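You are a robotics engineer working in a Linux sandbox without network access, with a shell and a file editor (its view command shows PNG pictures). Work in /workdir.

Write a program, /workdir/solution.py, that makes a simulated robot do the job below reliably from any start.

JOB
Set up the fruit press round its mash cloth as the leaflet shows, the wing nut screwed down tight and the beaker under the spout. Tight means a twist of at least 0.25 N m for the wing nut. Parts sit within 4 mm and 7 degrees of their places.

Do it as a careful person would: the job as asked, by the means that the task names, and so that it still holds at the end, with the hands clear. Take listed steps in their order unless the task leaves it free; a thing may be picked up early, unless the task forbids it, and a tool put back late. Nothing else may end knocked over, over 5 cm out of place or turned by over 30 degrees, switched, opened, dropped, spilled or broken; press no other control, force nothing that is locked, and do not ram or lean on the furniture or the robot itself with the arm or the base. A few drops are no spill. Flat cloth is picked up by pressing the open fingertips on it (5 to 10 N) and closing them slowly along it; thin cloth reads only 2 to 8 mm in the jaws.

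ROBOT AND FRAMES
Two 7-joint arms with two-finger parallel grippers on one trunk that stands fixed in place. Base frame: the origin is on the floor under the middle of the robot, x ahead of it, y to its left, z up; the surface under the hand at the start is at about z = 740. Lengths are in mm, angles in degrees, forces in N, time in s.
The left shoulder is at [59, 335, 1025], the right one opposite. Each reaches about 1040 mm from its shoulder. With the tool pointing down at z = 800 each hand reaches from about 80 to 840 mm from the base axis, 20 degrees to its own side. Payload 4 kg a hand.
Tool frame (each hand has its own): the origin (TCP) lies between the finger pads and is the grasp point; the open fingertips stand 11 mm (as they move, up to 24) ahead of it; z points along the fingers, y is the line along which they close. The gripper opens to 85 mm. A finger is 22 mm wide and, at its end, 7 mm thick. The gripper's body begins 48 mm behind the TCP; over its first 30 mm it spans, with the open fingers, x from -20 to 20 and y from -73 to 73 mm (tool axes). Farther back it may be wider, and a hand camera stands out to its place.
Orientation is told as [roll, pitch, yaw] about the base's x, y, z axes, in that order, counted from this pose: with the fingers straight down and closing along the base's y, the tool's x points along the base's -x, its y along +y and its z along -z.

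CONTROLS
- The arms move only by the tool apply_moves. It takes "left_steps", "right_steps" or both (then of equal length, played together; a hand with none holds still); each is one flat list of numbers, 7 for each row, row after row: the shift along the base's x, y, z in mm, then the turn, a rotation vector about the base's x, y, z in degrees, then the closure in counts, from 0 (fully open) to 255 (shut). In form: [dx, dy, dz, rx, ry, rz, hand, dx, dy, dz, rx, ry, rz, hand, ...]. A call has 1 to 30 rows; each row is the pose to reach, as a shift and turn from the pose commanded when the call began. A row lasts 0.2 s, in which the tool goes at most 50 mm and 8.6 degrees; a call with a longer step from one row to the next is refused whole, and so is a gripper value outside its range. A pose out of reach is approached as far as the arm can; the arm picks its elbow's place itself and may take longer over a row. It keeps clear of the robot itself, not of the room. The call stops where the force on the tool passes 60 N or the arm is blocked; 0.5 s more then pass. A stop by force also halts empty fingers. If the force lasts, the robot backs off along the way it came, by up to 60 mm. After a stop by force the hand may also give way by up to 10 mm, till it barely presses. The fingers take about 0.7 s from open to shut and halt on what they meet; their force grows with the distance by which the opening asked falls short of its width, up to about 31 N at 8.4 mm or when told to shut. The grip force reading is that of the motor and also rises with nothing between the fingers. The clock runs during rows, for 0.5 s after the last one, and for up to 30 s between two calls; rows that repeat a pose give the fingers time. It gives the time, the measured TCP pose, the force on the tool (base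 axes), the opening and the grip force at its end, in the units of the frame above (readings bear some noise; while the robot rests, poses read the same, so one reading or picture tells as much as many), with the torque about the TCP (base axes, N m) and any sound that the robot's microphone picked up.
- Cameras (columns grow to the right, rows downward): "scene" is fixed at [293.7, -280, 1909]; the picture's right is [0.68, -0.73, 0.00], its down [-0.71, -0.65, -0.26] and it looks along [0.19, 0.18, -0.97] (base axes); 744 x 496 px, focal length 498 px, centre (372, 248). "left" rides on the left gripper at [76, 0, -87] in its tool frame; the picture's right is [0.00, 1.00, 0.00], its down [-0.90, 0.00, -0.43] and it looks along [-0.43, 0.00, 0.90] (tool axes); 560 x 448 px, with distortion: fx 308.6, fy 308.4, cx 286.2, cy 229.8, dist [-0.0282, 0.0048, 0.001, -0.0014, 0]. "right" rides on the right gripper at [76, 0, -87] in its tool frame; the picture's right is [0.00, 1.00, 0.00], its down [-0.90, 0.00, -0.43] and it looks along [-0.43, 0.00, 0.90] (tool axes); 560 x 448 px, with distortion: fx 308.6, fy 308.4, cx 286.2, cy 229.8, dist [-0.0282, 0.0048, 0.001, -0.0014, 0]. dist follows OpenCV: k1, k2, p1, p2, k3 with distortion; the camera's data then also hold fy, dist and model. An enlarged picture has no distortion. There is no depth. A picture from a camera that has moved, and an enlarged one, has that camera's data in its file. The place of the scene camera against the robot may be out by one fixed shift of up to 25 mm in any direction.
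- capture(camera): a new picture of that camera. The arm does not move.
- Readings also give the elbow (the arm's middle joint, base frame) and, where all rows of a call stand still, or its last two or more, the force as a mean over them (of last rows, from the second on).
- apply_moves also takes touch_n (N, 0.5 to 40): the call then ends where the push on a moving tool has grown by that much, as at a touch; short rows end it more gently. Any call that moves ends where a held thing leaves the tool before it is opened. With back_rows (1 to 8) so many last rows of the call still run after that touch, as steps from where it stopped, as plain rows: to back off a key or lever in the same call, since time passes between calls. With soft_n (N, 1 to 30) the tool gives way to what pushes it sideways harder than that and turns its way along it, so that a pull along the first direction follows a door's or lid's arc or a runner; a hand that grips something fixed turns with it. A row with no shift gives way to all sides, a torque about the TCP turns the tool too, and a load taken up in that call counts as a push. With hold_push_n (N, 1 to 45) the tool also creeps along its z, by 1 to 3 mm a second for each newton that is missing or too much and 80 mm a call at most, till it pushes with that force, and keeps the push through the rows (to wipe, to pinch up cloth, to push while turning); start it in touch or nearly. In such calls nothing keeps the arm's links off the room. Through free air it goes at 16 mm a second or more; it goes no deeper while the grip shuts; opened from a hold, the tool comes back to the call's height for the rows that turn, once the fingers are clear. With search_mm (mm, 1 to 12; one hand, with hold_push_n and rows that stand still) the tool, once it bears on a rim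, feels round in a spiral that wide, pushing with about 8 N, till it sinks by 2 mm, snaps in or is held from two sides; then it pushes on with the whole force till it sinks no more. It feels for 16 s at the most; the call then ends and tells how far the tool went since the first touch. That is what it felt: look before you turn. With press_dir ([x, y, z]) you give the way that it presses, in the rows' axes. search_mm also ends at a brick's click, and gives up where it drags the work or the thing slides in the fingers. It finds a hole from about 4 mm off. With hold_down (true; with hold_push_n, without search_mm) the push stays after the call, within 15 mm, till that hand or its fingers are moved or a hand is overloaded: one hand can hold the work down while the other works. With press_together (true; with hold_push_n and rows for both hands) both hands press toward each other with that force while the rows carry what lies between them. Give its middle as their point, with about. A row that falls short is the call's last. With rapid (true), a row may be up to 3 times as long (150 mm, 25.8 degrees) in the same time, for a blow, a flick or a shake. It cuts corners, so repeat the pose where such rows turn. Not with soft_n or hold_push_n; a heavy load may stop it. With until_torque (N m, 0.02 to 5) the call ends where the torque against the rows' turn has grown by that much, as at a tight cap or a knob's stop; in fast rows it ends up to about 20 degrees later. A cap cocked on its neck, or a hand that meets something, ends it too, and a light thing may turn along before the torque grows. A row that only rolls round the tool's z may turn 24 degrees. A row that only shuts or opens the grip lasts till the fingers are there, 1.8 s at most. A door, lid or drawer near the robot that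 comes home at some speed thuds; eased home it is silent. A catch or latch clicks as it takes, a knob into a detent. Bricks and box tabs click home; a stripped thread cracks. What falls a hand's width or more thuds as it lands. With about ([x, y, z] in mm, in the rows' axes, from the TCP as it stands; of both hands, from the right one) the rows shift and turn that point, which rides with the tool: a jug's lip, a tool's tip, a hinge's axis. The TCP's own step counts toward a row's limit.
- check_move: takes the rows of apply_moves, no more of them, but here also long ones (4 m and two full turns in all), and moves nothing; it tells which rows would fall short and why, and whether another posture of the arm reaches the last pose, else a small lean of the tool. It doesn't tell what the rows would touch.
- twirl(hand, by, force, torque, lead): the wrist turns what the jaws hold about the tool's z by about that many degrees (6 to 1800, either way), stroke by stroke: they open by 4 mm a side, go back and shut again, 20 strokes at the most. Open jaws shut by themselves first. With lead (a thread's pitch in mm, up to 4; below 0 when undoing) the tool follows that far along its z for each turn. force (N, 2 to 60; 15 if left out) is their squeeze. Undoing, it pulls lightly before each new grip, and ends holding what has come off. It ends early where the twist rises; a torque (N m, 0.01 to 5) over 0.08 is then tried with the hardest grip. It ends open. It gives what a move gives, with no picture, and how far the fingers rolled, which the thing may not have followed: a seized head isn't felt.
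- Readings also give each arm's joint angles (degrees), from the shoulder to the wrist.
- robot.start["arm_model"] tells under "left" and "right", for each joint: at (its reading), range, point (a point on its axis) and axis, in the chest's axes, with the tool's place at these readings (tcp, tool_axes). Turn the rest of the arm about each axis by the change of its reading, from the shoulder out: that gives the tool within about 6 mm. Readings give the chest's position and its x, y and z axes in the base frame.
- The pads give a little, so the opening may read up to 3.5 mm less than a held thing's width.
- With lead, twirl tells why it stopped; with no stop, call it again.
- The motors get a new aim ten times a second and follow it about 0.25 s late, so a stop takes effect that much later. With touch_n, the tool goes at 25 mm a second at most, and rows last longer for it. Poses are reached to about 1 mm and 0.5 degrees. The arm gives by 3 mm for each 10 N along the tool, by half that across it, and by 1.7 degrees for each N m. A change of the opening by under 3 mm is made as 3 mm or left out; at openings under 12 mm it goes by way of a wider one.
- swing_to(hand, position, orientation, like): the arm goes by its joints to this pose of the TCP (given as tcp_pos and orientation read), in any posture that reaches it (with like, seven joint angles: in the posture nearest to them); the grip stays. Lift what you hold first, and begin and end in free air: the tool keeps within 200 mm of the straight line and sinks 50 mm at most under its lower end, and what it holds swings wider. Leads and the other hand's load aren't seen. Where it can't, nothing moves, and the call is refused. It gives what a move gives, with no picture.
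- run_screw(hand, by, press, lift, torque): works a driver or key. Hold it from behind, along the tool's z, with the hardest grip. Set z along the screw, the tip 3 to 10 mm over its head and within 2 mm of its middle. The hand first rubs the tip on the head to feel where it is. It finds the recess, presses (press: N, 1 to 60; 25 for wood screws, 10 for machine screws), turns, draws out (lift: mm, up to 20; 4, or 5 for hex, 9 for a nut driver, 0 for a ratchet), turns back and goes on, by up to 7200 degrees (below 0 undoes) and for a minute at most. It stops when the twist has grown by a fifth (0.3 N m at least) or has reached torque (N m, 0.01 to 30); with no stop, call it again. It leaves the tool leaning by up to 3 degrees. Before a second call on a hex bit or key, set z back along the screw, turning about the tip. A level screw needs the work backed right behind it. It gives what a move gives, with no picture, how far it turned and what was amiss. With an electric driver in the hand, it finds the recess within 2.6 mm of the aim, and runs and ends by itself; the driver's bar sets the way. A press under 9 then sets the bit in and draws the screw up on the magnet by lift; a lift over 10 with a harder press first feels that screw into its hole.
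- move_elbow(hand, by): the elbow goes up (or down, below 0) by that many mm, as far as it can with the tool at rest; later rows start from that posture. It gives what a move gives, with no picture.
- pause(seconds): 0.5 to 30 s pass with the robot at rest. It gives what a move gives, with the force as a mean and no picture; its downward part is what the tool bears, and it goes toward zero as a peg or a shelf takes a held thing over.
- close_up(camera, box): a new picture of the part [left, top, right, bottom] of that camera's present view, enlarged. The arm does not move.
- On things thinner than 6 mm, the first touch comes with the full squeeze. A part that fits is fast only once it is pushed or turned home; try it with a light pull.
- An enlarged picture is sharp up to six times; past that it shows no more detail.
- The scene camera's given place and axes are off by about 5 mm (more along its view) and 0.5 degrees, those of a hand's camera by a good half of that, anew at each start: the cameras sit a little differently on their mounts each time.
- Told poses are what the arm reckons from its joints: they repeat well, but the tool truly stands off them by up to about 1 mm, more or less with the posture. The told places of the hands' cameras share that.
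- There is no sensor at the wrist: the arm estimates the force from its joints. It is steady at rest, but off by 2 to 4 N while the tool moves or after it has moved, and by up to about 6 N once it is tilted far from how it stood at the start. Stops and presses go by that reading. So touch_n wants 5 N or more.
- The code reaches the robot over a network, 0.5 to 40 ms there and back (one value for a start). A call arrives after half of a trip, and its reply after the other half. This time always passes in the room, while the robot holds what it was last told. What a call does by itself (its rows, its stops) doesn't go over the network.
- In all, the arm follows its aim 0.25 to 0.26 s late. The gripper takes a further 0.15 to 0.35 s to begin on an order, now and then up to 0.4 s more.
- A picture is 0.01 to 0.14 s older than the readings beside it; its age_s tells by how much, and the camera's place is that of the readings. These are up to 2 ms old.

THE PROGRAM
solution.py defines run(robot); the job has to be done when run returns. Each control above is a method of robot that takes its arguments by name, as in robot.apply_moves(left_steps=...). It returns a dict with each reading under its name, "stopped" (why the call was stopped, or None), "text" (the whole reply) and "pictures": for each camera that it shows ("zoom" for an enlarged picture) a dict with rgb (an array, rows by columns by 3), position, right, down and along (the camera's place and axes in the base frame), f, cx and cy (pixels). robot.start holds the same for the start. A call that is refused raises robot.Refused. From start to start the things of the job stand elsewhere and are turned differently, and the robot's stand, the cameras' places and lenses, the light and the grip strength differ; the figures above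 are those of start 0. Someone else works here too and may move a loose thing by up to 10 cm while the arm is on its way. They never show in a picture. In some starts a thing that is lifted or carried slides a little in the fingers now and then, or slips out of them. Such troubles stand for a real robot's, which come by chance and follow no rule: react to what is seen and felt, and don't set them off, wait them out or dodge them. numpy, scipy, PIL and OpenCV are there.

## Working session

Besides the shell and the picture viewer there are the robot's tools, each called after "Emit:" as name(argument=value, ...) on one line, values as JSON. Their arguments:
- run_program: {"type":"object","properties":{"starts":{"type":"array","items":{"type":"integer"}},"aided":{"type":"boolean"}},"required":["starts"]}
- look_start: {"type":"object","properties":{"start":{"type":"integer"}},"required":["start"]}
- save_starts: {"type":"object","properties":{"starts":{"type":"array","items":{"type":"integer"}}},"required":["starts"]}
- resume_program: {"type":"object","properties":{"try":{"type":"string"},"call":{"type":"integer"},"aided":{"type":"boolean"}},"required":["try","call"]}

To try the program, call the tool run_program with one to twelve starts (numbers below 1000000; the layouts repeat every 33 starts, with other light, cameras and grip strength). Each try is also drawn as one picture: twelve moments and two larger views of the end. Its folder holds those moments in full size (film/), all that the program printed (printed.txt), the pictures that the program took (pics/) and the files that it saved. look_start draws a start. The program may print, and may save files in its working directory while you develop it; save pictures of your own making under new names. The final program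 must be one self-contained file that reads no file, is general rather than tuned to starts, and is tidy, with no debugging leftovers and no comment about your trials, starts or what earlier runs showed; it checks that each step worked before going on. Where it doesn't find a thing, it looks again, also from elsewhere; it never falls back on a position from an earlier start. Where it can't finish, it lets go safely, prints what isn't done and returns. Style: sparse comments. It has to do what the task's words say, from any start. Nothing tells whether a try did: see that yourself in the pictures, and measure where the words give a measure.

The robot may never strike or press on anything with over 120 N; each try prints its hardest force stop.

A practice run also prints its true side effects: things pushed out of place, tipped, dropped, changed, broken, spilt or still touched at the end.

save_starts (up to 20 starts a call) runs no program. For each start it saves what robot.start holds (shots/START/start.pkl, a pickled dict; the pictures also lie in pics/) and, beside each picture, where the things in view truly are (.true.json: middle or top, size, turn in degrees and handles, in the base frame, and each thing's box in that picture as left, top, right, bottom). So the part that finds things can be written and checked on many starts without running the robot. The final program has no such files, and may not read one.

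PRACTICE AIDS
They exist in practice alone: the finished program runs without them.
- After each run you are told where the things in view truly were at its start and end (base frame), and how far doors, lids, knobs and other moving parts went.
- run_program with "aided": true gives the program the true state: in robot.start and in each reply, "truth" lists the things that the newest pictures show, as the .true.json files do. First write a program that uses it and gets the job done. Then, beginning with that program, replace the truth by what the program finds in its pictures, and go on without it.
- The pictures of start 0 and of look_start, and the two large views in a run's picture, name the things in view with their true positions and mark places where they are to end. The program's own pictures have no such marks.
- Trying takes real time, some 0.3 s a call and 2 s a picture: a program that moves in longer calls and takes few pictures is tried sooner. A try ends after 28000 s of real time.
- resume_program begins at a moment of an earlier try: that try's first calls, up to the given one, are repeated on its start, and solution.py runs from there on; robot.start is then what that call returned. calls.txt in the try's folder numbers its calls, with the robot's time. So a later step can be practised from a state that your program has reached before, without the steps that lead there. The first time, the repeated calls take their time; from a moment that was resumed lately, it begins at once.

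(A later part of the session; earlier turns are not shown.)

Emit:
run_program(starts=[138,5,12,3,22,27])

```text
start 138: the program ran to its end; ended at 683 s after 284 calls; force stops 0; side effects: press beaker was dropped, not set down; picture: runs/056_start138/film.png
truly, at the start (base frame, mm): press base middle [545.0, 83.0, 863.0], turned -92.0 degrees; basket half middle [719.0, 313.0, 786.0], turned -60.0 degrees; locking staple middle [634.0, -130.0, 767.0], turned -81.0 degrees; basket half middle [698.0, 508.0, 786.0], turned -16.0 degrees; locking staple middle [644.0, -193.0, 767.0], turned -81.0 degrees; half board middle [395.0, 297.0, 753.0], turned -175.0 degrees; half board middle [522.0, 458.0, 753.0], turned 156.0 degrees; notched block middle [379.0, -102.0, 750.0], turned -88.0 degrees; notched block middle [553.0, -179.0, 750.0], turned -178.0 degrees; notched block middle [486.0, -103.0, 750.0], turned -19.0 degrees; notched block middle [561.0, -316.0, 750.0], turned -82.0 degrees; pressure plate middle [396.0, -221.0, 750.0], turned -82.0 degrees; juice beaker middle [735.0, -111.0, 766.0], turned 164.0 degrees; wing nut middle [457.0, -323.0, 755.0], turned -58.0 degrees; staple block middle [639.0, -161.0, 755.0], turned -81.0 degrees
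truly, at the end (base frame, mm): press base middle [545.0, 83.0, 863.0], turned -92.0 degrees; basket half middle [719.0, 313.0, 786.0], turned -60.0 degrees; locking staple middle [631.0, -131.0, 767.0], turned -79.0 degrees; basket half middle [698.0, 508.0, 786.0], turned -16.0 degrees; locking staple middle [644.0, -193.0, 767.0], turned -79.0 degrees; half board middle [395.0, 297.0, 753.0], turned -175.0 degrees; half board middle [522.0, 458.0, 753.0], turned 156.0 degrees; notched block middle [379.0, -102.0, 750.0], turned -88.0 degrees; notched block middle [553.0, -179.0, 750.0], turned -178.0 degrees; notched block middle [486.0, -103.0, 750.0], turned -19.0 degrees; notched block middle [561.0, -316.0, 750.0], turned -82.0 degrees; pressure plate middle [396.0, -221.0, 750.0], turned -82.0 degrees; juice beaker middle [447.0, 87.0, 780.0], turned 145.0 degrees; wing nut middle [457.0, -323.0, 755.0], turned -58.0 degrees
Setback: test drop
Setback: test drop
Setback: test drop
Setback: the beaker could not be taken to its place from where it lay
Not done: tightening the wing nut
MB 320 calls 284 real time 755 cpu 165

start 5: the program ran to its end; ended at 1267 s after 367 calls; force stops 0; side effects: press beaker broken; picture: runs/056_start5/film.png
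truly, at the start (base frame, mm): press base middle [612.0, -41.0, 863.0], turned -94.0 degrees; basket half middle [603.0, 150.0, 786.0], turned -87.0 degrees; locking staple middle [578.0, -217.0, 767.0], turned -103.0 degrees; basket half middle [716.0, 306.0, 786.0], turned -44.0 degrees; locking staple middle [564.0, -280.0, 767.0], turned -103.0 degrees; half board middle [387.0, 118.0, 753.0], turned -16.0 degrees; half board middle [495.0, 364.0, 753.0], turned -136.0 degrees; notched block middle [416.0, -199.0, 750.0], turned 64.0 degrees; notched block middle [668.0, -269.0, 750.0], turned -62.0 degrees; notched block middle [490.0, -243.0, 750.0], turned 133.0 degrees; notched block middle [378.0, -520.0, 750.0], turned 100.0 degrees; pressure plate middle [516.0, -497.0, 750.0], turned 67.0 degrees; juice beaker middle [424.0, -394.0, 766.0], turned -14.0 degrees; wing nut middle [617.0, -531.0, 755.0], turned 74.0 degrees; staple block middle [571.0, -248.0, 755.0], turned -103.0 degrees
truly, at the end (base frame, mm): press base middle [612.0, -41.0, 863.0], turned -94.0 degrees; basket half middle [603.0, 150.0, 786.0], turned -87.0 degrees; locking staple middle [578.0, -217.0, 767.0], turned -103.0 degrees; basket half middle [716.0, 306.0, 786.0], turned -44.0 degrees; locking staple middle [564.0, -280.0, 767.0], turned -103.0 degrees; half board middle [387.0, 118.0, 753.0], turned -16.0 degrees; half board middle [495.0, 364.0, 753.0], turned -136.0 degrees; notched block middle [416.0, -199.0, 750.0], turned 64.0 degrees; notched block middle [668.0, -269.0, 750.0], turned -62.0 degrees; notched block middle [490.0, -243.0, 750.0], turned 133.0 degrees; notched block middle [378.0, -520.0, 750.0], turned 100.0 degrees; pressure plate middle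 [516.0, -497.0, 750.0], turned 67.0 degrees; juice beaker middle [2331.0, 10546.0, -59983.0], turned 71.0 degrees; wing nut middle [617.0, -531.0, 755.0], turned 74.0 degrees
Setback: test drop
Setback: the beaker could not be taken to its place from where it lay
Setback: no beaker is in sight
Setback: no beaker is in sight
Not done: beaker, tightening the wing nut
MB 303 calls 367 real time 1411 cpu 541

start 12: the program ran to its end; ended at 1263 s after 442 calls; force stops 0; side effects: none; picture: runs/056_start12/film.png
truly, at the start (base frame, mm): press base middle [566.0, -26.0, 863.0], turned -85.0 degrees; basket half middle [753.0, 201.0, 786.0], turned -82.0 degrees; locking staple middle [616.0, -216.0, 767.0], turned -61.0 degrees; basket half middle [677.0, 432.0, 786.0], turned -165.0 degrees; locking staple middle [647.0, -272.0, 767.0], turned -61.0 degrees; half board middle [414.0, 219.0, 753.0], turned -178.0 degrees; half board middle [526.0, 218.0, 753.0], turned -5.0 degrees; notched block middle [370.0, -110.0, 750.0], turned 73.0 degrees; notched block middle [400.0, -294.0, 750.0], turned 36.0 degrees; notched block middle [681.0, -431.0, 750.0], turned -4.0 degrees; notched block middle [419.0, -359.0, 750.0], turned 180.0 degrees; pressure plate middle [550.0, -503.0, 750.0], turned -90.0 degrees; juice beaker middle [580.0, -417.0, 766.0], turned -87.0 degrees; wing nut middle [520.0, -279.0, 755.0], turned -66.0 degrees; staple block middle [631.0, -244.0, 755.0], turned -61.0 degrees
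truly, at the end (base frame, mm): press base middle [566.0, -26.0, 863.0], turned -85.0 degrees; basket half middle [753.0, 201.0, 786.0], turned -82.0 degrees; locking staple middle [616.0, -216.0, 767.0], turned -61.0 degrees; basket half middle [677.0, 432.0, 786.0], turned -165.0 degrees; locking staple middle [647.0, -272.0, 767.0], turned -61.0 degrees; half board middle [414.0, 219.0, 753.0], turned -178.0 degrees; half board middle [526.0, 218.0, 753.0], turned -5.0 degrees; notched block middle [370.0, -110.0, 750.0], turned 73.0 degrees; notched block middle [400.0, -294.0, 750.0], turned 36.0 degrees; notched block middle [681.0, -431.0, 750.0], turned -4.0 degrees; notched block middle [419.0, -359.0, 750.0], turned 180.0 degrees; pressure plate middle [550.0, -503.0, 750.0], turned -90.0 degrees; juice beaker middle [121.0, 158.0, 72.0], turned -142.0 degrees; wing nut middle [520.0, -279.0, 755.0], turned -66.0 degrees
Setback: test drop
Setback: test drop
Setback: no beaker is in sight
Setback: no beaker is in sight
Setback: no beaker is in sight
Not done: beaker, tightening the wing nut
MB 338 calls 442 real time 1707 cpu 404

start 3: the program ran to its end; ended at 766 s after 323 calls; force stops 0; side effects: press beaker was dropped, not set down; picture: runs/056_start3/film.png
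truly, at the start (base frame, mm): press base middle [643.0, 11.0, 863.0], turned -89.0 degrees; basket half middle [722.0, 201.0, 786.0], turned -82.0 degrees; locking staple middle [646.0, -183.0, 767.0], turned -127.0 degrees; basket half middle [754.0, 351.0, 786.0], turned 38.0 degrees; locking staple middle [608.0, -233.0, 767.0], turned -127.0 degrees; half board middle [450.0, -38.0, 753.0], turned 12.0 degrees; half board middle [497.0, 303.0, 753.0], turned 75.0 degrees; notched block middle [481.0, -145.0, 750.0], turned 178.0 degrees; notched block middle [530.0, -217.0, 750.0], turned -71.0 degrees; notched block middle [499.0, -321.0, 750.0], turned 131.0 degrees; notched block middle [732.0, -372.0, 750.0], turned 24.0 degrees; pressure plate middle [539.0, -425.0, 750.0], turned -24.0 degrees; juice beaker middle [854.0, -68.0, 766.0], turned -165.0 degrees; wing nut middle [629.0, -302.0, 755.0], turned 5.0 degrees; staple block middle [627.0, -208.0, 755.0], turned -127.0 degrees
truly, at the end (base frame, mm): press base middle [643.0, 11.0, 863.0], turned -89.0 degrees; basket half middle [722.0, 201.0, 786.0], turned -82.0 degrees; locking staple middle [646.0, -183.0, 767.0], turned -127.0 degrees; basket half middle [754.0, 351.0, 786.0], turned 38.0 degrees; locking staple middle [608.0, -233.0, 767.0], turned -127.0 degrees; half board middle [450.0, -38.0, 753.0], turned 12.0 degrees; half board middle [497.0, 303.0, 753.0], turned 75.0 degrees; notched block middle [481.0, -145.0, 750.0], turned 178.0 degrees; notched block middle [530.0, -217.0, 750.0], turned -71.0 degrees; notched block middle [499.0, -321.0, 750.0], turned 131.0 degrees; notched block middle [732.0, -372.0, 750.0], turned 24.0 degrees; pressure plate middle [539.0, -425.0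, 750.0], turned -24.0 degrees; juice beaker middle [545.0, 9.0, 780.0], turned 114.0 degrees; wing nut middle [629.0, -302.0, 755.0], turned 5.0 degrees
Setback: test drop
Setback: test drop
Setback: test drop
Setback: the beaker is not where it was
Not done: tightening the wing nut
MB 315 calls 323 real time 880 cpu 241

start 22: the program ran to its end; ended at 987 s after 351 calls; force stops 0; side effects: press beaker was dropped, not set down; picture: runs/056_start22/film.png
truly, at the start (base frame, mm): press base middle [529.0, -64.0, 863.0], turned -90.0 degrees; basket half middle [607.0, 139.0, 786.0], turned -63.0 degrees; locking staple middle [560.0, -309.0, 767.0], turned -105.0 degrees; basket half middle [603.0, 261.0, 786.0], turned -86.0 degrees; locking staple middle [544.0, -371.0, 767.0], turned -105.0 degrees; half board middle [569.0, 390.0, 753.0], turned 72.0 degrees; half board middle [413.0, 190.0, 753.0], turned -24.0 degrees; notched block middle [618.0, -231.0, 750.0], turned 11.0 degrees; notched block middle [453.0, -460.0, 750.0], turned -57.0 degrees; notched block middle [664.0, -346.0, 750.0], turned -34.0 degrees; notched block middle [766.0, -111.0, 750.0], turned -126.0 degrees; pressure plate middle [682.0, -528.0, 750.0], turned 92.0 degrees; juice beaker middle [429.0, -340.0, 766.0], turned 78.0 degrees; wing nut middle [558.0, -494.0, 755.0], turned 87.0 degrees; staple block middle [552.0, -340.0, 755.0], turned -105.0 degrees
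truly, at the end (base frame, mm): press base middle [529.0, -64.0, 863.0], turned -90.0 degrees; basket half middle [605.0, 151.0, 786.0], turned -72.0 degrees; locking staple middle [560.0, -309.0, 767.0], turned -105.0 degrees; basket half middle [603.0, 261.0, 786.0], turned -86.0 degrees; locking staple middle [544.0, -371.0, 767.0], turned -105.0 degrees; half board middle [413.0, 190.0, 753.0], turned -24.0 degrees; notched block middle [618.0, -231.0, 750.0], turned 11.0 degrees; notched block middle [453.0, -460.0, 750.0], turned -57.0 degrees; notched block middle [664.0, -346.0, 750.0], turned -34.0 degrees; notched block middle [766.0, -111.0, 750.0], turned -126.0 degrees; pressure plate middle [682.0, -528.0, 750.0], turned 92.0 degrees; wing nut middle [558.0, -494.0, 755.0], turned 87.0 degrees; staple block middle [552.0, -340.0, 755.0], turned -105.0 degrees
Setback: test drop
Setback: test drop
Setback: test drop
Setback: no beaker is in sight
Setback: no beaker is in sight
Not done: beaker, tightening the wing nut
MB 318 calls 351 real time 1089 cpu 290

start 27: the program ran to its end; ended at 378 s after 146 calls; force stops 0; side effects: none; picture: runs/056_start27/film.png
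truly, at the start (base frame, mm): press base middle [645.0, -57.0, 863.0], turned 83.0 degrees; basket half middle [740.0, 197.0, 786.0], turned 134.0 degrees; locking staple middle [685.0, -243.0, 767.0], turned -90.0 degrees; basket half middle [601.0, 271.0, 786.0], turned 2.0 degrees; locking staple middle [684.0, -307.0, 767.0], turned -90.0 degrees; half board middle [489.0, 169.0, 753.0], turned -108.0 degrees; half board middle [483.0, 396.0, 753.0], turned 83.0 degrees; notched block middle [479.0, -544.0, 750.0], turned -135.0 degrees; notched block middle [703.0, -399.0, 750.0], turned -92.0 degrees; notched block middle [469.0, -241.0, 750.0], turned -13.0 degrees; notched block middle [602.0, -231.0, 750.0], turned -149.0 degrees; pressure plate middle [466.0, -347.0, 750.0], turned -31.0 degrees; juice beaker middle [583.0, -509.0, 766.0], turned 152.0 degrees; wing nut middle [605.0, -340.0, 755.0], turned 154.0 degrees; staple block middle [684.0, -275.0, 755.0], turned -90.0 degrees
truly, at the end (base frame, mm): press base middle [645.0, -57.0, 863.0], turned 83.0 degrees; basket half middle [740.0, 197.0, 786.0], turned 134.0 degrees; locking staple middle [684.0, -243.0, 767.0], turned -91.0 degrees; basket half middle [601.0, 271.0, 786.0], turned 2.0 degrees; locking staple middle [684.0, -307.0, 767.0], turned -91.0 degrees; half board middle [489.0, 169.0, 753.0], turned -108.0 degrees; half board middle [483.0, 396.0, 753.0], turned 83.0 degrees; notched block middle [479.0, -544.0, 750.0], turned -135.0 degrees; notched block middle [703.0, -399.0, 750.0], turned -92.0 degrees; notched block middle [469.0, -241.0, 750.0], turned -13.0 degrees; notched block middle [602.0, -231.0, 750.0], turned -149.0 degrees; pressure plate middle [466.0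, -347.0, 750.0], turned -31.0 degrees; juice beaker middle [742.0, -304.0, 765.0], turned 42.0 degrees; wing nut middle [605.0, -340.0, 755.0], turned 154.0 degrees
Setback: test drop
Setback: the beaker is not where it was
Setback: the beaker is not where it was
Setback: the beaker is not where it was
Not done: beaker, tightening the wing nut
MB 299 calls 146 real time 407 cpu 91
```

```bash
cd /workdir; for s in 138 5 12 3 22 27; do echo "--- $s"; grep "TEST\|FOUND\|SETBACK\|PUSH\|pushed\|===\|confirm\|gripped\|gone" runs/056_start$s/notes.txt | cut -c1-130 | head -42; done
```

```text
--- 138
[34] === beaker right cost 0.4 width 50 lean 8 clock 66.6
[37] confirm beaker [-0.49  0.15 -0.15 -0.   -0.01  0.33] e0.86 c0.79 n1.00
[40]   gripped None gap 49.9 of 50 force [-1.1  0.6  3.1] off [ 0.    0.24  0.15 -0.24  0.18  0.02]
[48] TEST DROP beaker at [ 677.39 -105.39  967.31]
[48] SETBACK test drop
[70] FOUND beaker [757.15 -81.48 765.68] 103 t90
[70] === detour beaker right cost 0.5 width 50 lean 20 clock 157.7
[72] confirm beaker [ 0.75  0.52 -0.06 -0.    0.   -0.2 ] e0.74 c0.78 n1.00
[75]   gripped None gap 48.3 of 50 force [-1.2  2.   5.2] off [-0.07  0.05 -0.19  0.19  0.02  0.04]
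[86] === detour beaker left cost 3.6 width 50 lean 50 clock 216.0
[89] confirm beaker [ 2.02  1.27  0.03  0.   -0.   -0.07] e0.78 c0.87 n1.00
[92]   gripped None gap 49.6 of 50 force [ 1.5 -1.3  1.1] off [ 0.54  0.49  0.19 -0.06  0.13 -0.03]
[104] === beaker right cost 0.4 width 50 lean 8 clock 251.6
[108] confirm beaker [-0.03 -0.55 -0.1   0.   -0.02  0.44] e0.85 c0.79 n1.00
[111]   gripped None gap 49.6 of 50 force [-1.7  1.8  5.2] off [ 0.14  0.01 -0.25  0.08 -0.18 -0.04]
[119] TEST DROP beaker at [609.98 -41.93 967.43]
[119] SETBACK test drop
[139] FOUND beaker [542.66 -81.56 765.67] -40 t90
[139] === detour beaker right cost 3.5 width 50 lean 30 clock 318.3
[142] confirm beaker [-0.04 -0.22 -0.31  0.01 -0.01  0.03] e0.73 c0.69 n1.00
[145]   gripped None gap 49.9 of 50 force [-0.9  2.3  3.2] off [ 0.26  0.11 -0.14 -0.    0.21  0.03]
[158] === beaker right cost 0.1 width 50 lean 8 clock 374.3
[161] confirm beaker [ 0.35 -0.07 -0.13 -0.01 -0.    0.09] e0.85 c0.82 n1.00
[164]   gripped None gap 49.9 of 50 force [-0.1  0.3  2.1] off [-0.38  0.05 -0.29  0.01 -0.16 -0.15]
[172] TEST DROP beaker at [462.66 -57.65 918.09]
[172] SETBACK test drop
[192] FOUND beaker [621.63 -61.01 765.68] 98 t90
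[195] PUSH beaker by [-68.   0.   0.] lean 45 f [0.8 2.  3.6]
[196]   pushed to [-68.65   0.19   0.12   0.09   0.09  -0.03] f [2.4 3.1 3.2]
[198] SETBACK the beaker could not be taken to its place from where it lay
[218] FOUND beaker [564.47 -57.43 765.61] 81 t90
[236] === detour beaker right cost 4.4 width 50 lean 39 clock 595.6
[238] confirm beaker [ 1.05  0.18 -0.43  0.    0.03 -0.27] e0.67 c0.52 n1.00
[241]   gripped None gap 48.8 of 50 force [1.5 2.5 3.6] off [-0.03  0.23 -0.35 -0.08  0.17  0.19]
[253] === beaker right cost 0.1 width 50 lean 8 clock 628.8
[256] confirm beaker [ 0.11 -0.15 -0.11 -0.01 -0.   -0.02] e0.86 c0.83 n1.00
[259]   gripped None gap 48.8 of 50 force [-1.1 -0.3  1.7] off [-0.59  0.4   0.16 -0.04  0.07  0.15]
--- 5
[33] === beaker right cost 0.3 width 50 lean 8 clock 59.5
[36] confirm beaker [ 1.8  -0.18 -0.16  0.02  0.01  0.1 ] e0.78 c0.83 n1.00
[39]   gripped None gap 49.3 of 50 force [-0.6  0.4  1.5] off [-0.26 -0.35 -0.25 -0.08  0.04 -0.01]
[47] TEST DROP beaker at [ 419.03 -381.33  929.42]
[47] SETBACK test drop
[153] FOUND beaker [ 916.07 -219.56  766.16] -2 t86
[153] SETBACK the beaker could not be taken to its place from where it lay
[167] gone: beaker [ 917.68 -194.05  764.29]
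[180] FOUND beaker [ 918.44 -220.08  764.09] -2 t86
[201] gone: beaker [ 923.32 -194.86  762.26]
[265] SETBACK no beaker is in sight
[289] FOUND beaker [ 912.89 -219.53  769.97] -1 t86
[309] gone: beaker [ 918.61 -192.35  768.36]
[365] SETBACK no beaker is in sight
--- 12
[33] === beaker right cost 0.3 width 50 lean 8 clock 65.3
[36] confirm beaker [-0.6   0.25 -0.21  0.01 -0.   -0.38] e0.80 c0.84 n1.00
[39]   gripped None gap 49.2 of 50 force [ 0.2 -0.1  1.9] off [ 0.06 -0.19 -0.03 -0.05  0.    0.06]
[46] TEST DROP beaker at [ 579.55 -375.55  831.32]
[46] SETBACK test drop
[65] FOUND beaker [ 577.09 -437.71  764.69] -3 t90
[65] === detour beaker right cost 3.2 width 50 lean 66 clock 149.9
[68] confirm beaker [ 0.33  1.51  0.06 -0.01  0.   -0.29] e0.82 c0.76 n1.00
[71]   gripped None gap 48.5 of 50 force [2.6 0.4 0.6] off [-0.19  0.06  0.03  0.21 -0.1  -0.11]
[83] === beaker right cost 0.2 width 50 lean 16 clock 197.5
[85] confirm beaker [-1.42  0.9  -0.21  0.01 -0.01  0.01] e0.88 c0.81 n1.00
[88]   gripped None gap 50.2 of 50 force [ 0.  -0.9  1.7] off [-0.38  0.13 -0.1   0.06  0.08  0.13]
[95] TEST DROP beaker at [372.55 171.14 957.76]
[95] SETBACK test drop
[208] SETBACK no beaker is in sight
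[326] SETBACK no beaker is in sight
[440] SETBACK no beaker is in sight
--- 3
[32] === beaker right cost 1.0 width 50 lean 32 clock 57.8
[35] confirm beaker [ 0.24  0.64 -0.18 -0.   -0.   -0.01] e0.91 c0.79 n1.00
[38]   gripped None gap 49.6 of 50 force [-0.9  1.4 -1.7] off [ 0.13 -0.09 -0.22 -0.09 -0.04 -0.11]
[46] TEST DROP beaker at [ 744.87 -227.37 1002.48]
[46] SETBACK test drop
[103] FOUND beaker [ 634.76 -581.39  765.72] 37 t90
[103] === detour beaker right cost 5.8 width 50 lean 39 clock 240.3
[105] confirm beaker [ 1.09  2.27 -0.06  0.01  0.01 -2.09] e0.82 c0.75 n1.00
[108]   gripped None gap 48.7 of 50 force [-0.1 -0.2  2. ] off [ 0.16 -0.05  0.45 -0.02  0.04 -0.1 ]
[120] === beaker right cost 0.2 width 50 lean 16 clock 286.7
[123] confirm beaker [-0.45  0.03 -0.22  0.   -0.01 -0.11] e0.87 c0.82 n1.00
[126]   gripped None gap 49.6 of 50 force [-1.  -0.6  1. ] off [ 0.27  0.02  0.27 -0.11 -0.13  0.23]
[134] TEST DROP beaker at [ 760.49 -176.17  902.99]
[134] SETBACK test drop
[155] FOUND beaker [ 700.14 -135.    766.72] 131 t90
[155] === detour beaker right cost 0.4 width 50 lean 20 clock 351.4
[157] confirm beaker [-0.    0.57 -0.12  0.01 -0.01 -0.17] e0.75 c0.83 n1.00
[160]   gripped None gap 49.3 of 50 force [ 0.4  0.  -0.1] off [-0.14 -0.6  -0.29 -0.23  0.04 -0.2 ]
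[172] === detour beaker left cost 3.7 width 50 lean 26 clock 409.2
[175] confirm beaker [-2.16  3.69 -0.44 -0.02  0.02  0.  ] e0.69 c0.84 n1.00
[178]   gripped None gap 49.9 of 50 force [ 1.6 -1.5  0.4] off [-0.06 -0.43  0.32  0.21  0.02  0.05]
[190] === beaker left cost 0.1 width 50 lean 8 clock 441.4
[192] confirm beaker [ 0.07  1.02 -0.1   0.    0.    0.43] e0.84 c0.85 n1.00
[195]   gripped None gap 49.9 of 50 force [ 1.  -0.2  1.1] off [-0.3   0.47 -0.18  0.1   0.18 -0.12]
[202] TEST DROP beaker at [527.58 170.74 875.22]
[202] SETBACK test drop
[220] FOUND beaker [442.97  91.57 766.31] 3 t180
[220] === detour beaker left cost 3.7 width 50 lean 44 clock 496.0
[222] confirm beaker [ 1.07 -1.79 -0.16  0.02  0.   -0.08] e0.56 c0.25 n1.00
[222] SETBACK the beaker is not where it was
[240] FOUND beaker [442.98  91.6  766.31] -91 t180
[258] === detour beaker right cost 3.5 width 50 lean 52 clock 626.3
[261] confirm beaker [ 0.72  0.67 -0.03 -0.03  0.   -0.08] e0.45 c0.85 n1.00
[264]   gripped None gap 49.6 of 50 force [-2.   1.3  5.4] off [0.31 0.35 0.77 0.   0.06 0.15]
[275] === detour beaker right cost 3.4 width 50 lean 25 clock 681.0
[277] confirm beaker [-0.05  1.74  0.06  0.01  0.01  0.17] e0.51 c0.62 n1.00
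[280]   gripped None gap 49.3 of 50 force [1.4 0.9 2. ] off [-0.13 -0.5  -0.25  0.09  0.07 -0.04]
[292] === beaker right cost 0.2 width 50 lean 16 clock 714.5
[295] confirm beaker [-0.18 -0.03 -0.21 -0.   -0.01 -0.03] e0.88 c0.82 n1.00
[298]   gripped None gap 49.6 of 50 force [-1.8  0.7  0.5] off [-0.35 -0.05  0.14  0.19  0.36  0.14]
--- 22
[33] === beaker right cost 0.3 width 50 lean 8 clock 63.8
[36] confirm beaker [ 0.65  1.14 -0.16 -0.01  0.02 -0.08] e0.79 c0.85 n1.00
[39]   gripped None gap 50.0 of 50 force [0.8 0.5 1.6] off [-0.16  0.04  0.11 -0.06  0.02  0.03]
[47] TEST DROP beaker at [ 420.35 -191.64  928.48]
[47] SETBACK test drop
[64] FOUND beaker [ 485.05 -211.7   765.7 ] 47 t90
[64] === detour beaker right cost 3.5 width 50 lean 42 clock 157.4
[66] confirm beaker [-1.54  0.92 -0.23  0.01  0.01 -0.07] e0.75 c0.71 n1.00
[69]   gripped None gap 50.0 of 50 force [0.3 0.3 1. ] off [-0.01 -0.17 -0.19 -0.    0.11  0.07]
[82] === beaker right cost 0.4 width 50 lean 16 clock 207.9
[84] confirm beaker [-0.95 -1.37 -0.16  0.01 -0.01 -0.08] e0.91 c0.82 n1.00
[87]   gripped None gap 49.3 of 50 force [0.5 0.7 0.8] off [0.01 0.38 0.13 0.06 0.18 0.3 ]
[95] TEST DROP beaker at [ 555.59   56.12 1091.64]
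[95] SETBACK test drop
[109] gone: basket half [591.34 168.35 740.44]
[116] FOUND basket half [603.31 148.55 785.92] -73 t0
[123] FOUND beaker [557.63  93.21 766.09] -100 t0
[123] === beaker left cost 0.1 width 50 lean 8 clock 315.8
[125] confirm beaker [-0.18  0.99 -0.12  0.01  0.01  0.32] e0.83 c0.67 n1.00
[128]   gripped None gap 49.7 of 50 force [0.  0.4 1.9] off [ 0.22  0.03  0.88 -0.   -0.21 -0.13]
[136] TEST DROP beaker at [402.57  98.74 903.55]
[136] SETBACK test drop
[238] SETBACK no beaker is in sight
[349] SETBACK no beaker is in sight
--- 27
[32] === beaker right cost 1.7 width 50 lean 8 clock 62.0
[35] confirm beaker [-0.27  0.39 -0.16  0.   -0.02 -0.03] e0.86 c0.81 n1.00
[38]   gripped None gap 49.2 of 50 force [-0.3  0.1  0. ] off [ 0.1   0.16  0.24 -0.14  0.05 -0.16]
[46] TEST DROP beaker at [ 783.98 -187.76  848.28]
[46] SETBACK test drop
[65] FOUND beaker [ 741.76 -303.29  765.68] 42 t90
[65] === detour beaker right cost 5.1 width 50 lean 39 clock 151.2
[67] confirm beaker [-0.17 -0.34 -0.38  0.02  0.02  0.63] e0.65 c0.47 n1.00
[67] SETBACK the beaker is not where it was
[84] FOUND beaker [ 741.63 -303.35  765.7 ] 42 t90
[102] === detour beaker right cost 5.1 width 50 lean 39 clock 260.8
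[104] confirm beaker [ 0.69 -0.77 -0.37  0.02  0.02  0.39] e0.67 c0.50 n1.00
[104] SETBACK the beaker is not where it was
[122] FOUND beaker [ 741.76 -303.32  765.68] 42 t90
[142] === detour beaker right cost 5.1 width 50 lean 39 clock 363.1
[144] confirm beaker [ 0.38 -1.02 -0.4   0.03  0.02  0.54] e0.65 c0.49 n1.00
[144] SETBACK the beaker is not where it was
```

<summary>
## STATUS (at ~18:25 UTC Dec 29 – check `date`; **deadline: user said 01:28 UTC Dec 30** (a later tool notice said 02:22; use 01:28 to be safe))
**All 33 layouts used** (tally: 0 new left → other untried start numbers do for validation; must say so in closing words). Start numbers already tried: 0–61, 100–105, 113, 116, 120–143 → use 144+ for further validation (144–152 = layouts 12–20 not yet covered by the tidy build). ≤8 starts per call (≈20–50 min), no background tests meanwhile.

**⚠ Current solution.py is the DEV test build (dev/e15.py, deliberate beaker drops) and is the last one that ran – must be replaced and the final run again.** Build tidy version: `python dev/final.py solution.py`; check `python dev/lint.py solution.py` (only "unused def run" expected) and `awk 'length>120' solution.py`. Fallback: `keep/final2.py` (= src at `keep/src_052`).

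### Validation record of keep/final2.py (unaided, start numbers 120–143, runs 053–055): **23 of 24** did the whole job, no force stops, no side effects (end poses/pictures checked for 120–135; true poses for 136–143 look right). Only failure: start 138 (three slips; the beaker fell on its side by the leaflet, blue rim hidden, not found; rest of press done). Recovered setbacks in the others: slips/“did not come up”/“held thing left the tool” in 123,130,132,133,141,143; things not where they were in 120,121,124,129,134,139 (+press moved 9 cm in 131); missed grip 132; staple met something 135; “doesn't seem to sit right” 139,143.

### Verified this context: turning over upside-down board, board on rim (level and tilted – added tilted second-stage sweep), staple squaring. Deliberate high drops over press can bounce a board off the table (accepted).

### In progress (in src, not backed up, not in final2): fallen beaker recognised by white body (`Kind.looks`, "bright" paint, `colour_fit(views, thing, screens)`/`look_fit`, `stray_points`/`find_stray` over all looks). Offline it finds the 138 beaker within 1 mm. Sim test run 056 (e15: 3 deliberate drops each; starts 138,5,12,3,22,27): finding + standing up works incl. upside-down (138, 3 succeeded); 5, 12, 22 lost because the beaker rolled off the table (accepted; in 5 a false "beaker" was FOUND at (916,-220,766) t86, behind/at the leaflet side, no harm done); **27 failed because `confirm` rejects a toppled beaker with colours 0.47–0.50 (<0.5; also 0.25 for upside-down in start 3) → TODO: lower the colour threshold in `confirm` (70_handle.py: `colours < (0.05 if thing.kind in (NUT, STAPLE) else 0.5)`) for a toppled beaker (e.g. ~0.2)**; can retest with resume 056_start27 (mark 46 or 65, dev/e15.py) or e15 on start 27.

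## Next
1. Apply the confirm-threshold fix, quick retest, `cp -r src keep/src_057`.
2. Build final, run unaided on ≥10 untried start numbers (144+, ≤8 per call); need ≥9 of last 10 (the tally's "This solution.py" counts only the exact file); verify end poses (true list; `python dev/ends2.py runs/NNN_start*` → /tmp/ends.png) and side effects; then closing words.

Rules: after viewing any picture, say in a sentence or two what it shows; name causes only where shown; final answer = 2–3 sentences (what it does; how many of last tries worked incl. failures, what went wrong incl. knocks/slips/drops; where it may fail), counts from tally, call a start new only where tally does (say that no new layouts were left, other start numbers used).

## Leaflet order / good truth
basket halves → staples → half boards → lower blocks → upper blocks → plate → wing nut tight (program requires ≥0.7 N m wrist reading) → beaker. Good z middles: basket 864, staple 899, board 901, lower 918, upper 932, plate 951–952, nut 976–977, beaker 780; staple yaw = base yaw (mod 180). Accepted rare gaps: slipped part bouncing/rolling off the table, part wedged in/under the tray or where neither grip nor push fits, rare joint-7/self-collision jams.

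```bash
cd /workdir && ls keep dev | head -100 && grep -n "def confirm" -A40 src/70_handle.py
```

```text
dev:
b2.pkl
b3.pkl
base.py
bundle.py
calls.py
core.py
e1.py
e10.py
e11.py
e12.py
e13.py
e14.py
e15.py
e2.py
e3.py
e4.py
e5.py
e6.py
e7.py
e8.py
e9.py
ed.py
ends.py
ends2.py
final.py
lib0.py
lint.py
measure.py
mk.sh
models0.py
mont.py
proto_wood.py
rec.py
rect.py
res.py
rv.py
sk.py
t_beaker.py
t_cal.py
t_cal2.py
t_creep.py
t_creep2.py
t_drops.py
t_find.py
t_hold.py
t_low.py
t_lying.py
t_mark.py
t_mem.py
t_moved.py
t_plan.py
t_push.py
t_scores.py
t_seek.py
t_slips.py
t_slow.py
t_stray.py
t_survey.py
t_turn.py
t_where.py
t_wood.py
t_wood0.py
t_wood2.py
truth.py

keep:
final1.py
final2.py
src_026
src_031
src_033
src_037
src_042
src_044
src_045
src_047
src_048
src_052
src_final1
19:    def confirm(self, arm, thing):
20-        """Fits a thing that is about to be taken to a fresh view; raises if it is not there."""
21-        views, screens = self.pictures(arm, thing), screens_of(self.things, thing)
22-        before = thing.pose
23-        fit = settle(views, thing, screens, NEARBY, 2.5)
24-        if fit < 0.5:
25-            found = Thing(thing.kind, before)
26-            sweep_table(views[:1], found, screens, 12, 12)
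27-            fit, thing.pose = max((fit, thing.pose), (settle(views, found, screens, NEARBY, 2.5) - 0.08, found.pose),
28-                                  key=lambda option: option[0])
29-        colours, shown = self.colours_of(views, thing)
30-        note(f"confirm {thing.kind.name} {difference(before, thing.pose)} e{fit:.2f} c{colours:.2f} n{shown:.2f}")  # dev
31-        sketch(views, [thing], "confirm")  # dev
32-        if fit < 0.36 or shown > 0.3 and colours < (0.05 if thing.kind in (NUT, STAPLE) else 0.5):
33-            self.things.remove(thing)
34-            raise Setback(f"the {thing.kind.name} is not where it was")
35-        return views[0]
36-
37-    def lift(self, arm, spot):
38-        """Lifts the load straight up, or back along the spot's way in if something stands over it."""
39-        start, others = arm.aim, [thing for thing in self.things if thing is not arm.load]
40-        way = np.array([(0, 0, 25), (0, 0, LIFT)])
41-        balls = hand_balls(arm.gap, arm.load.shape, arm.hold)
42-        if spot.place and clearance(arm.side, [raised(start, z) for z in (25, 35, LIFT)], balls, others).min() < -1:
43-            way = spot.way_in[::-1]
44-        if any(arm.glide(shift(*offset) @ start, 5, touch=12) for offset in way[:-1]) \
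45-                or arm.glide(shift(*way[-1]) @ start, 10):
46-            name = arm.load.kind.name
47-            if arm.holding:
48-                arm.glide(start, 5, touch=12)
49-                self.let_go(arm, 4)
50-            raise Setback(f"the {name} did not come up")
51-        arm.take_bearing()
52-
53-    def grasp(self, move):
54-        arm, grip, thing = self.arms[move.side], move.grip, move.thing
55-        self.focus = arm, thing.pose[:3, 3]
56-        on_thing = inverse(thing.pose) @ move.source @ grip.pose
57-        others = [other for other in self.things if other is not thing]
58-        _, opening, way = approach(arm.side, thing.pose @ on_thing, grip.width, thing, others)
59-        arm.ask_gap(opening)
```

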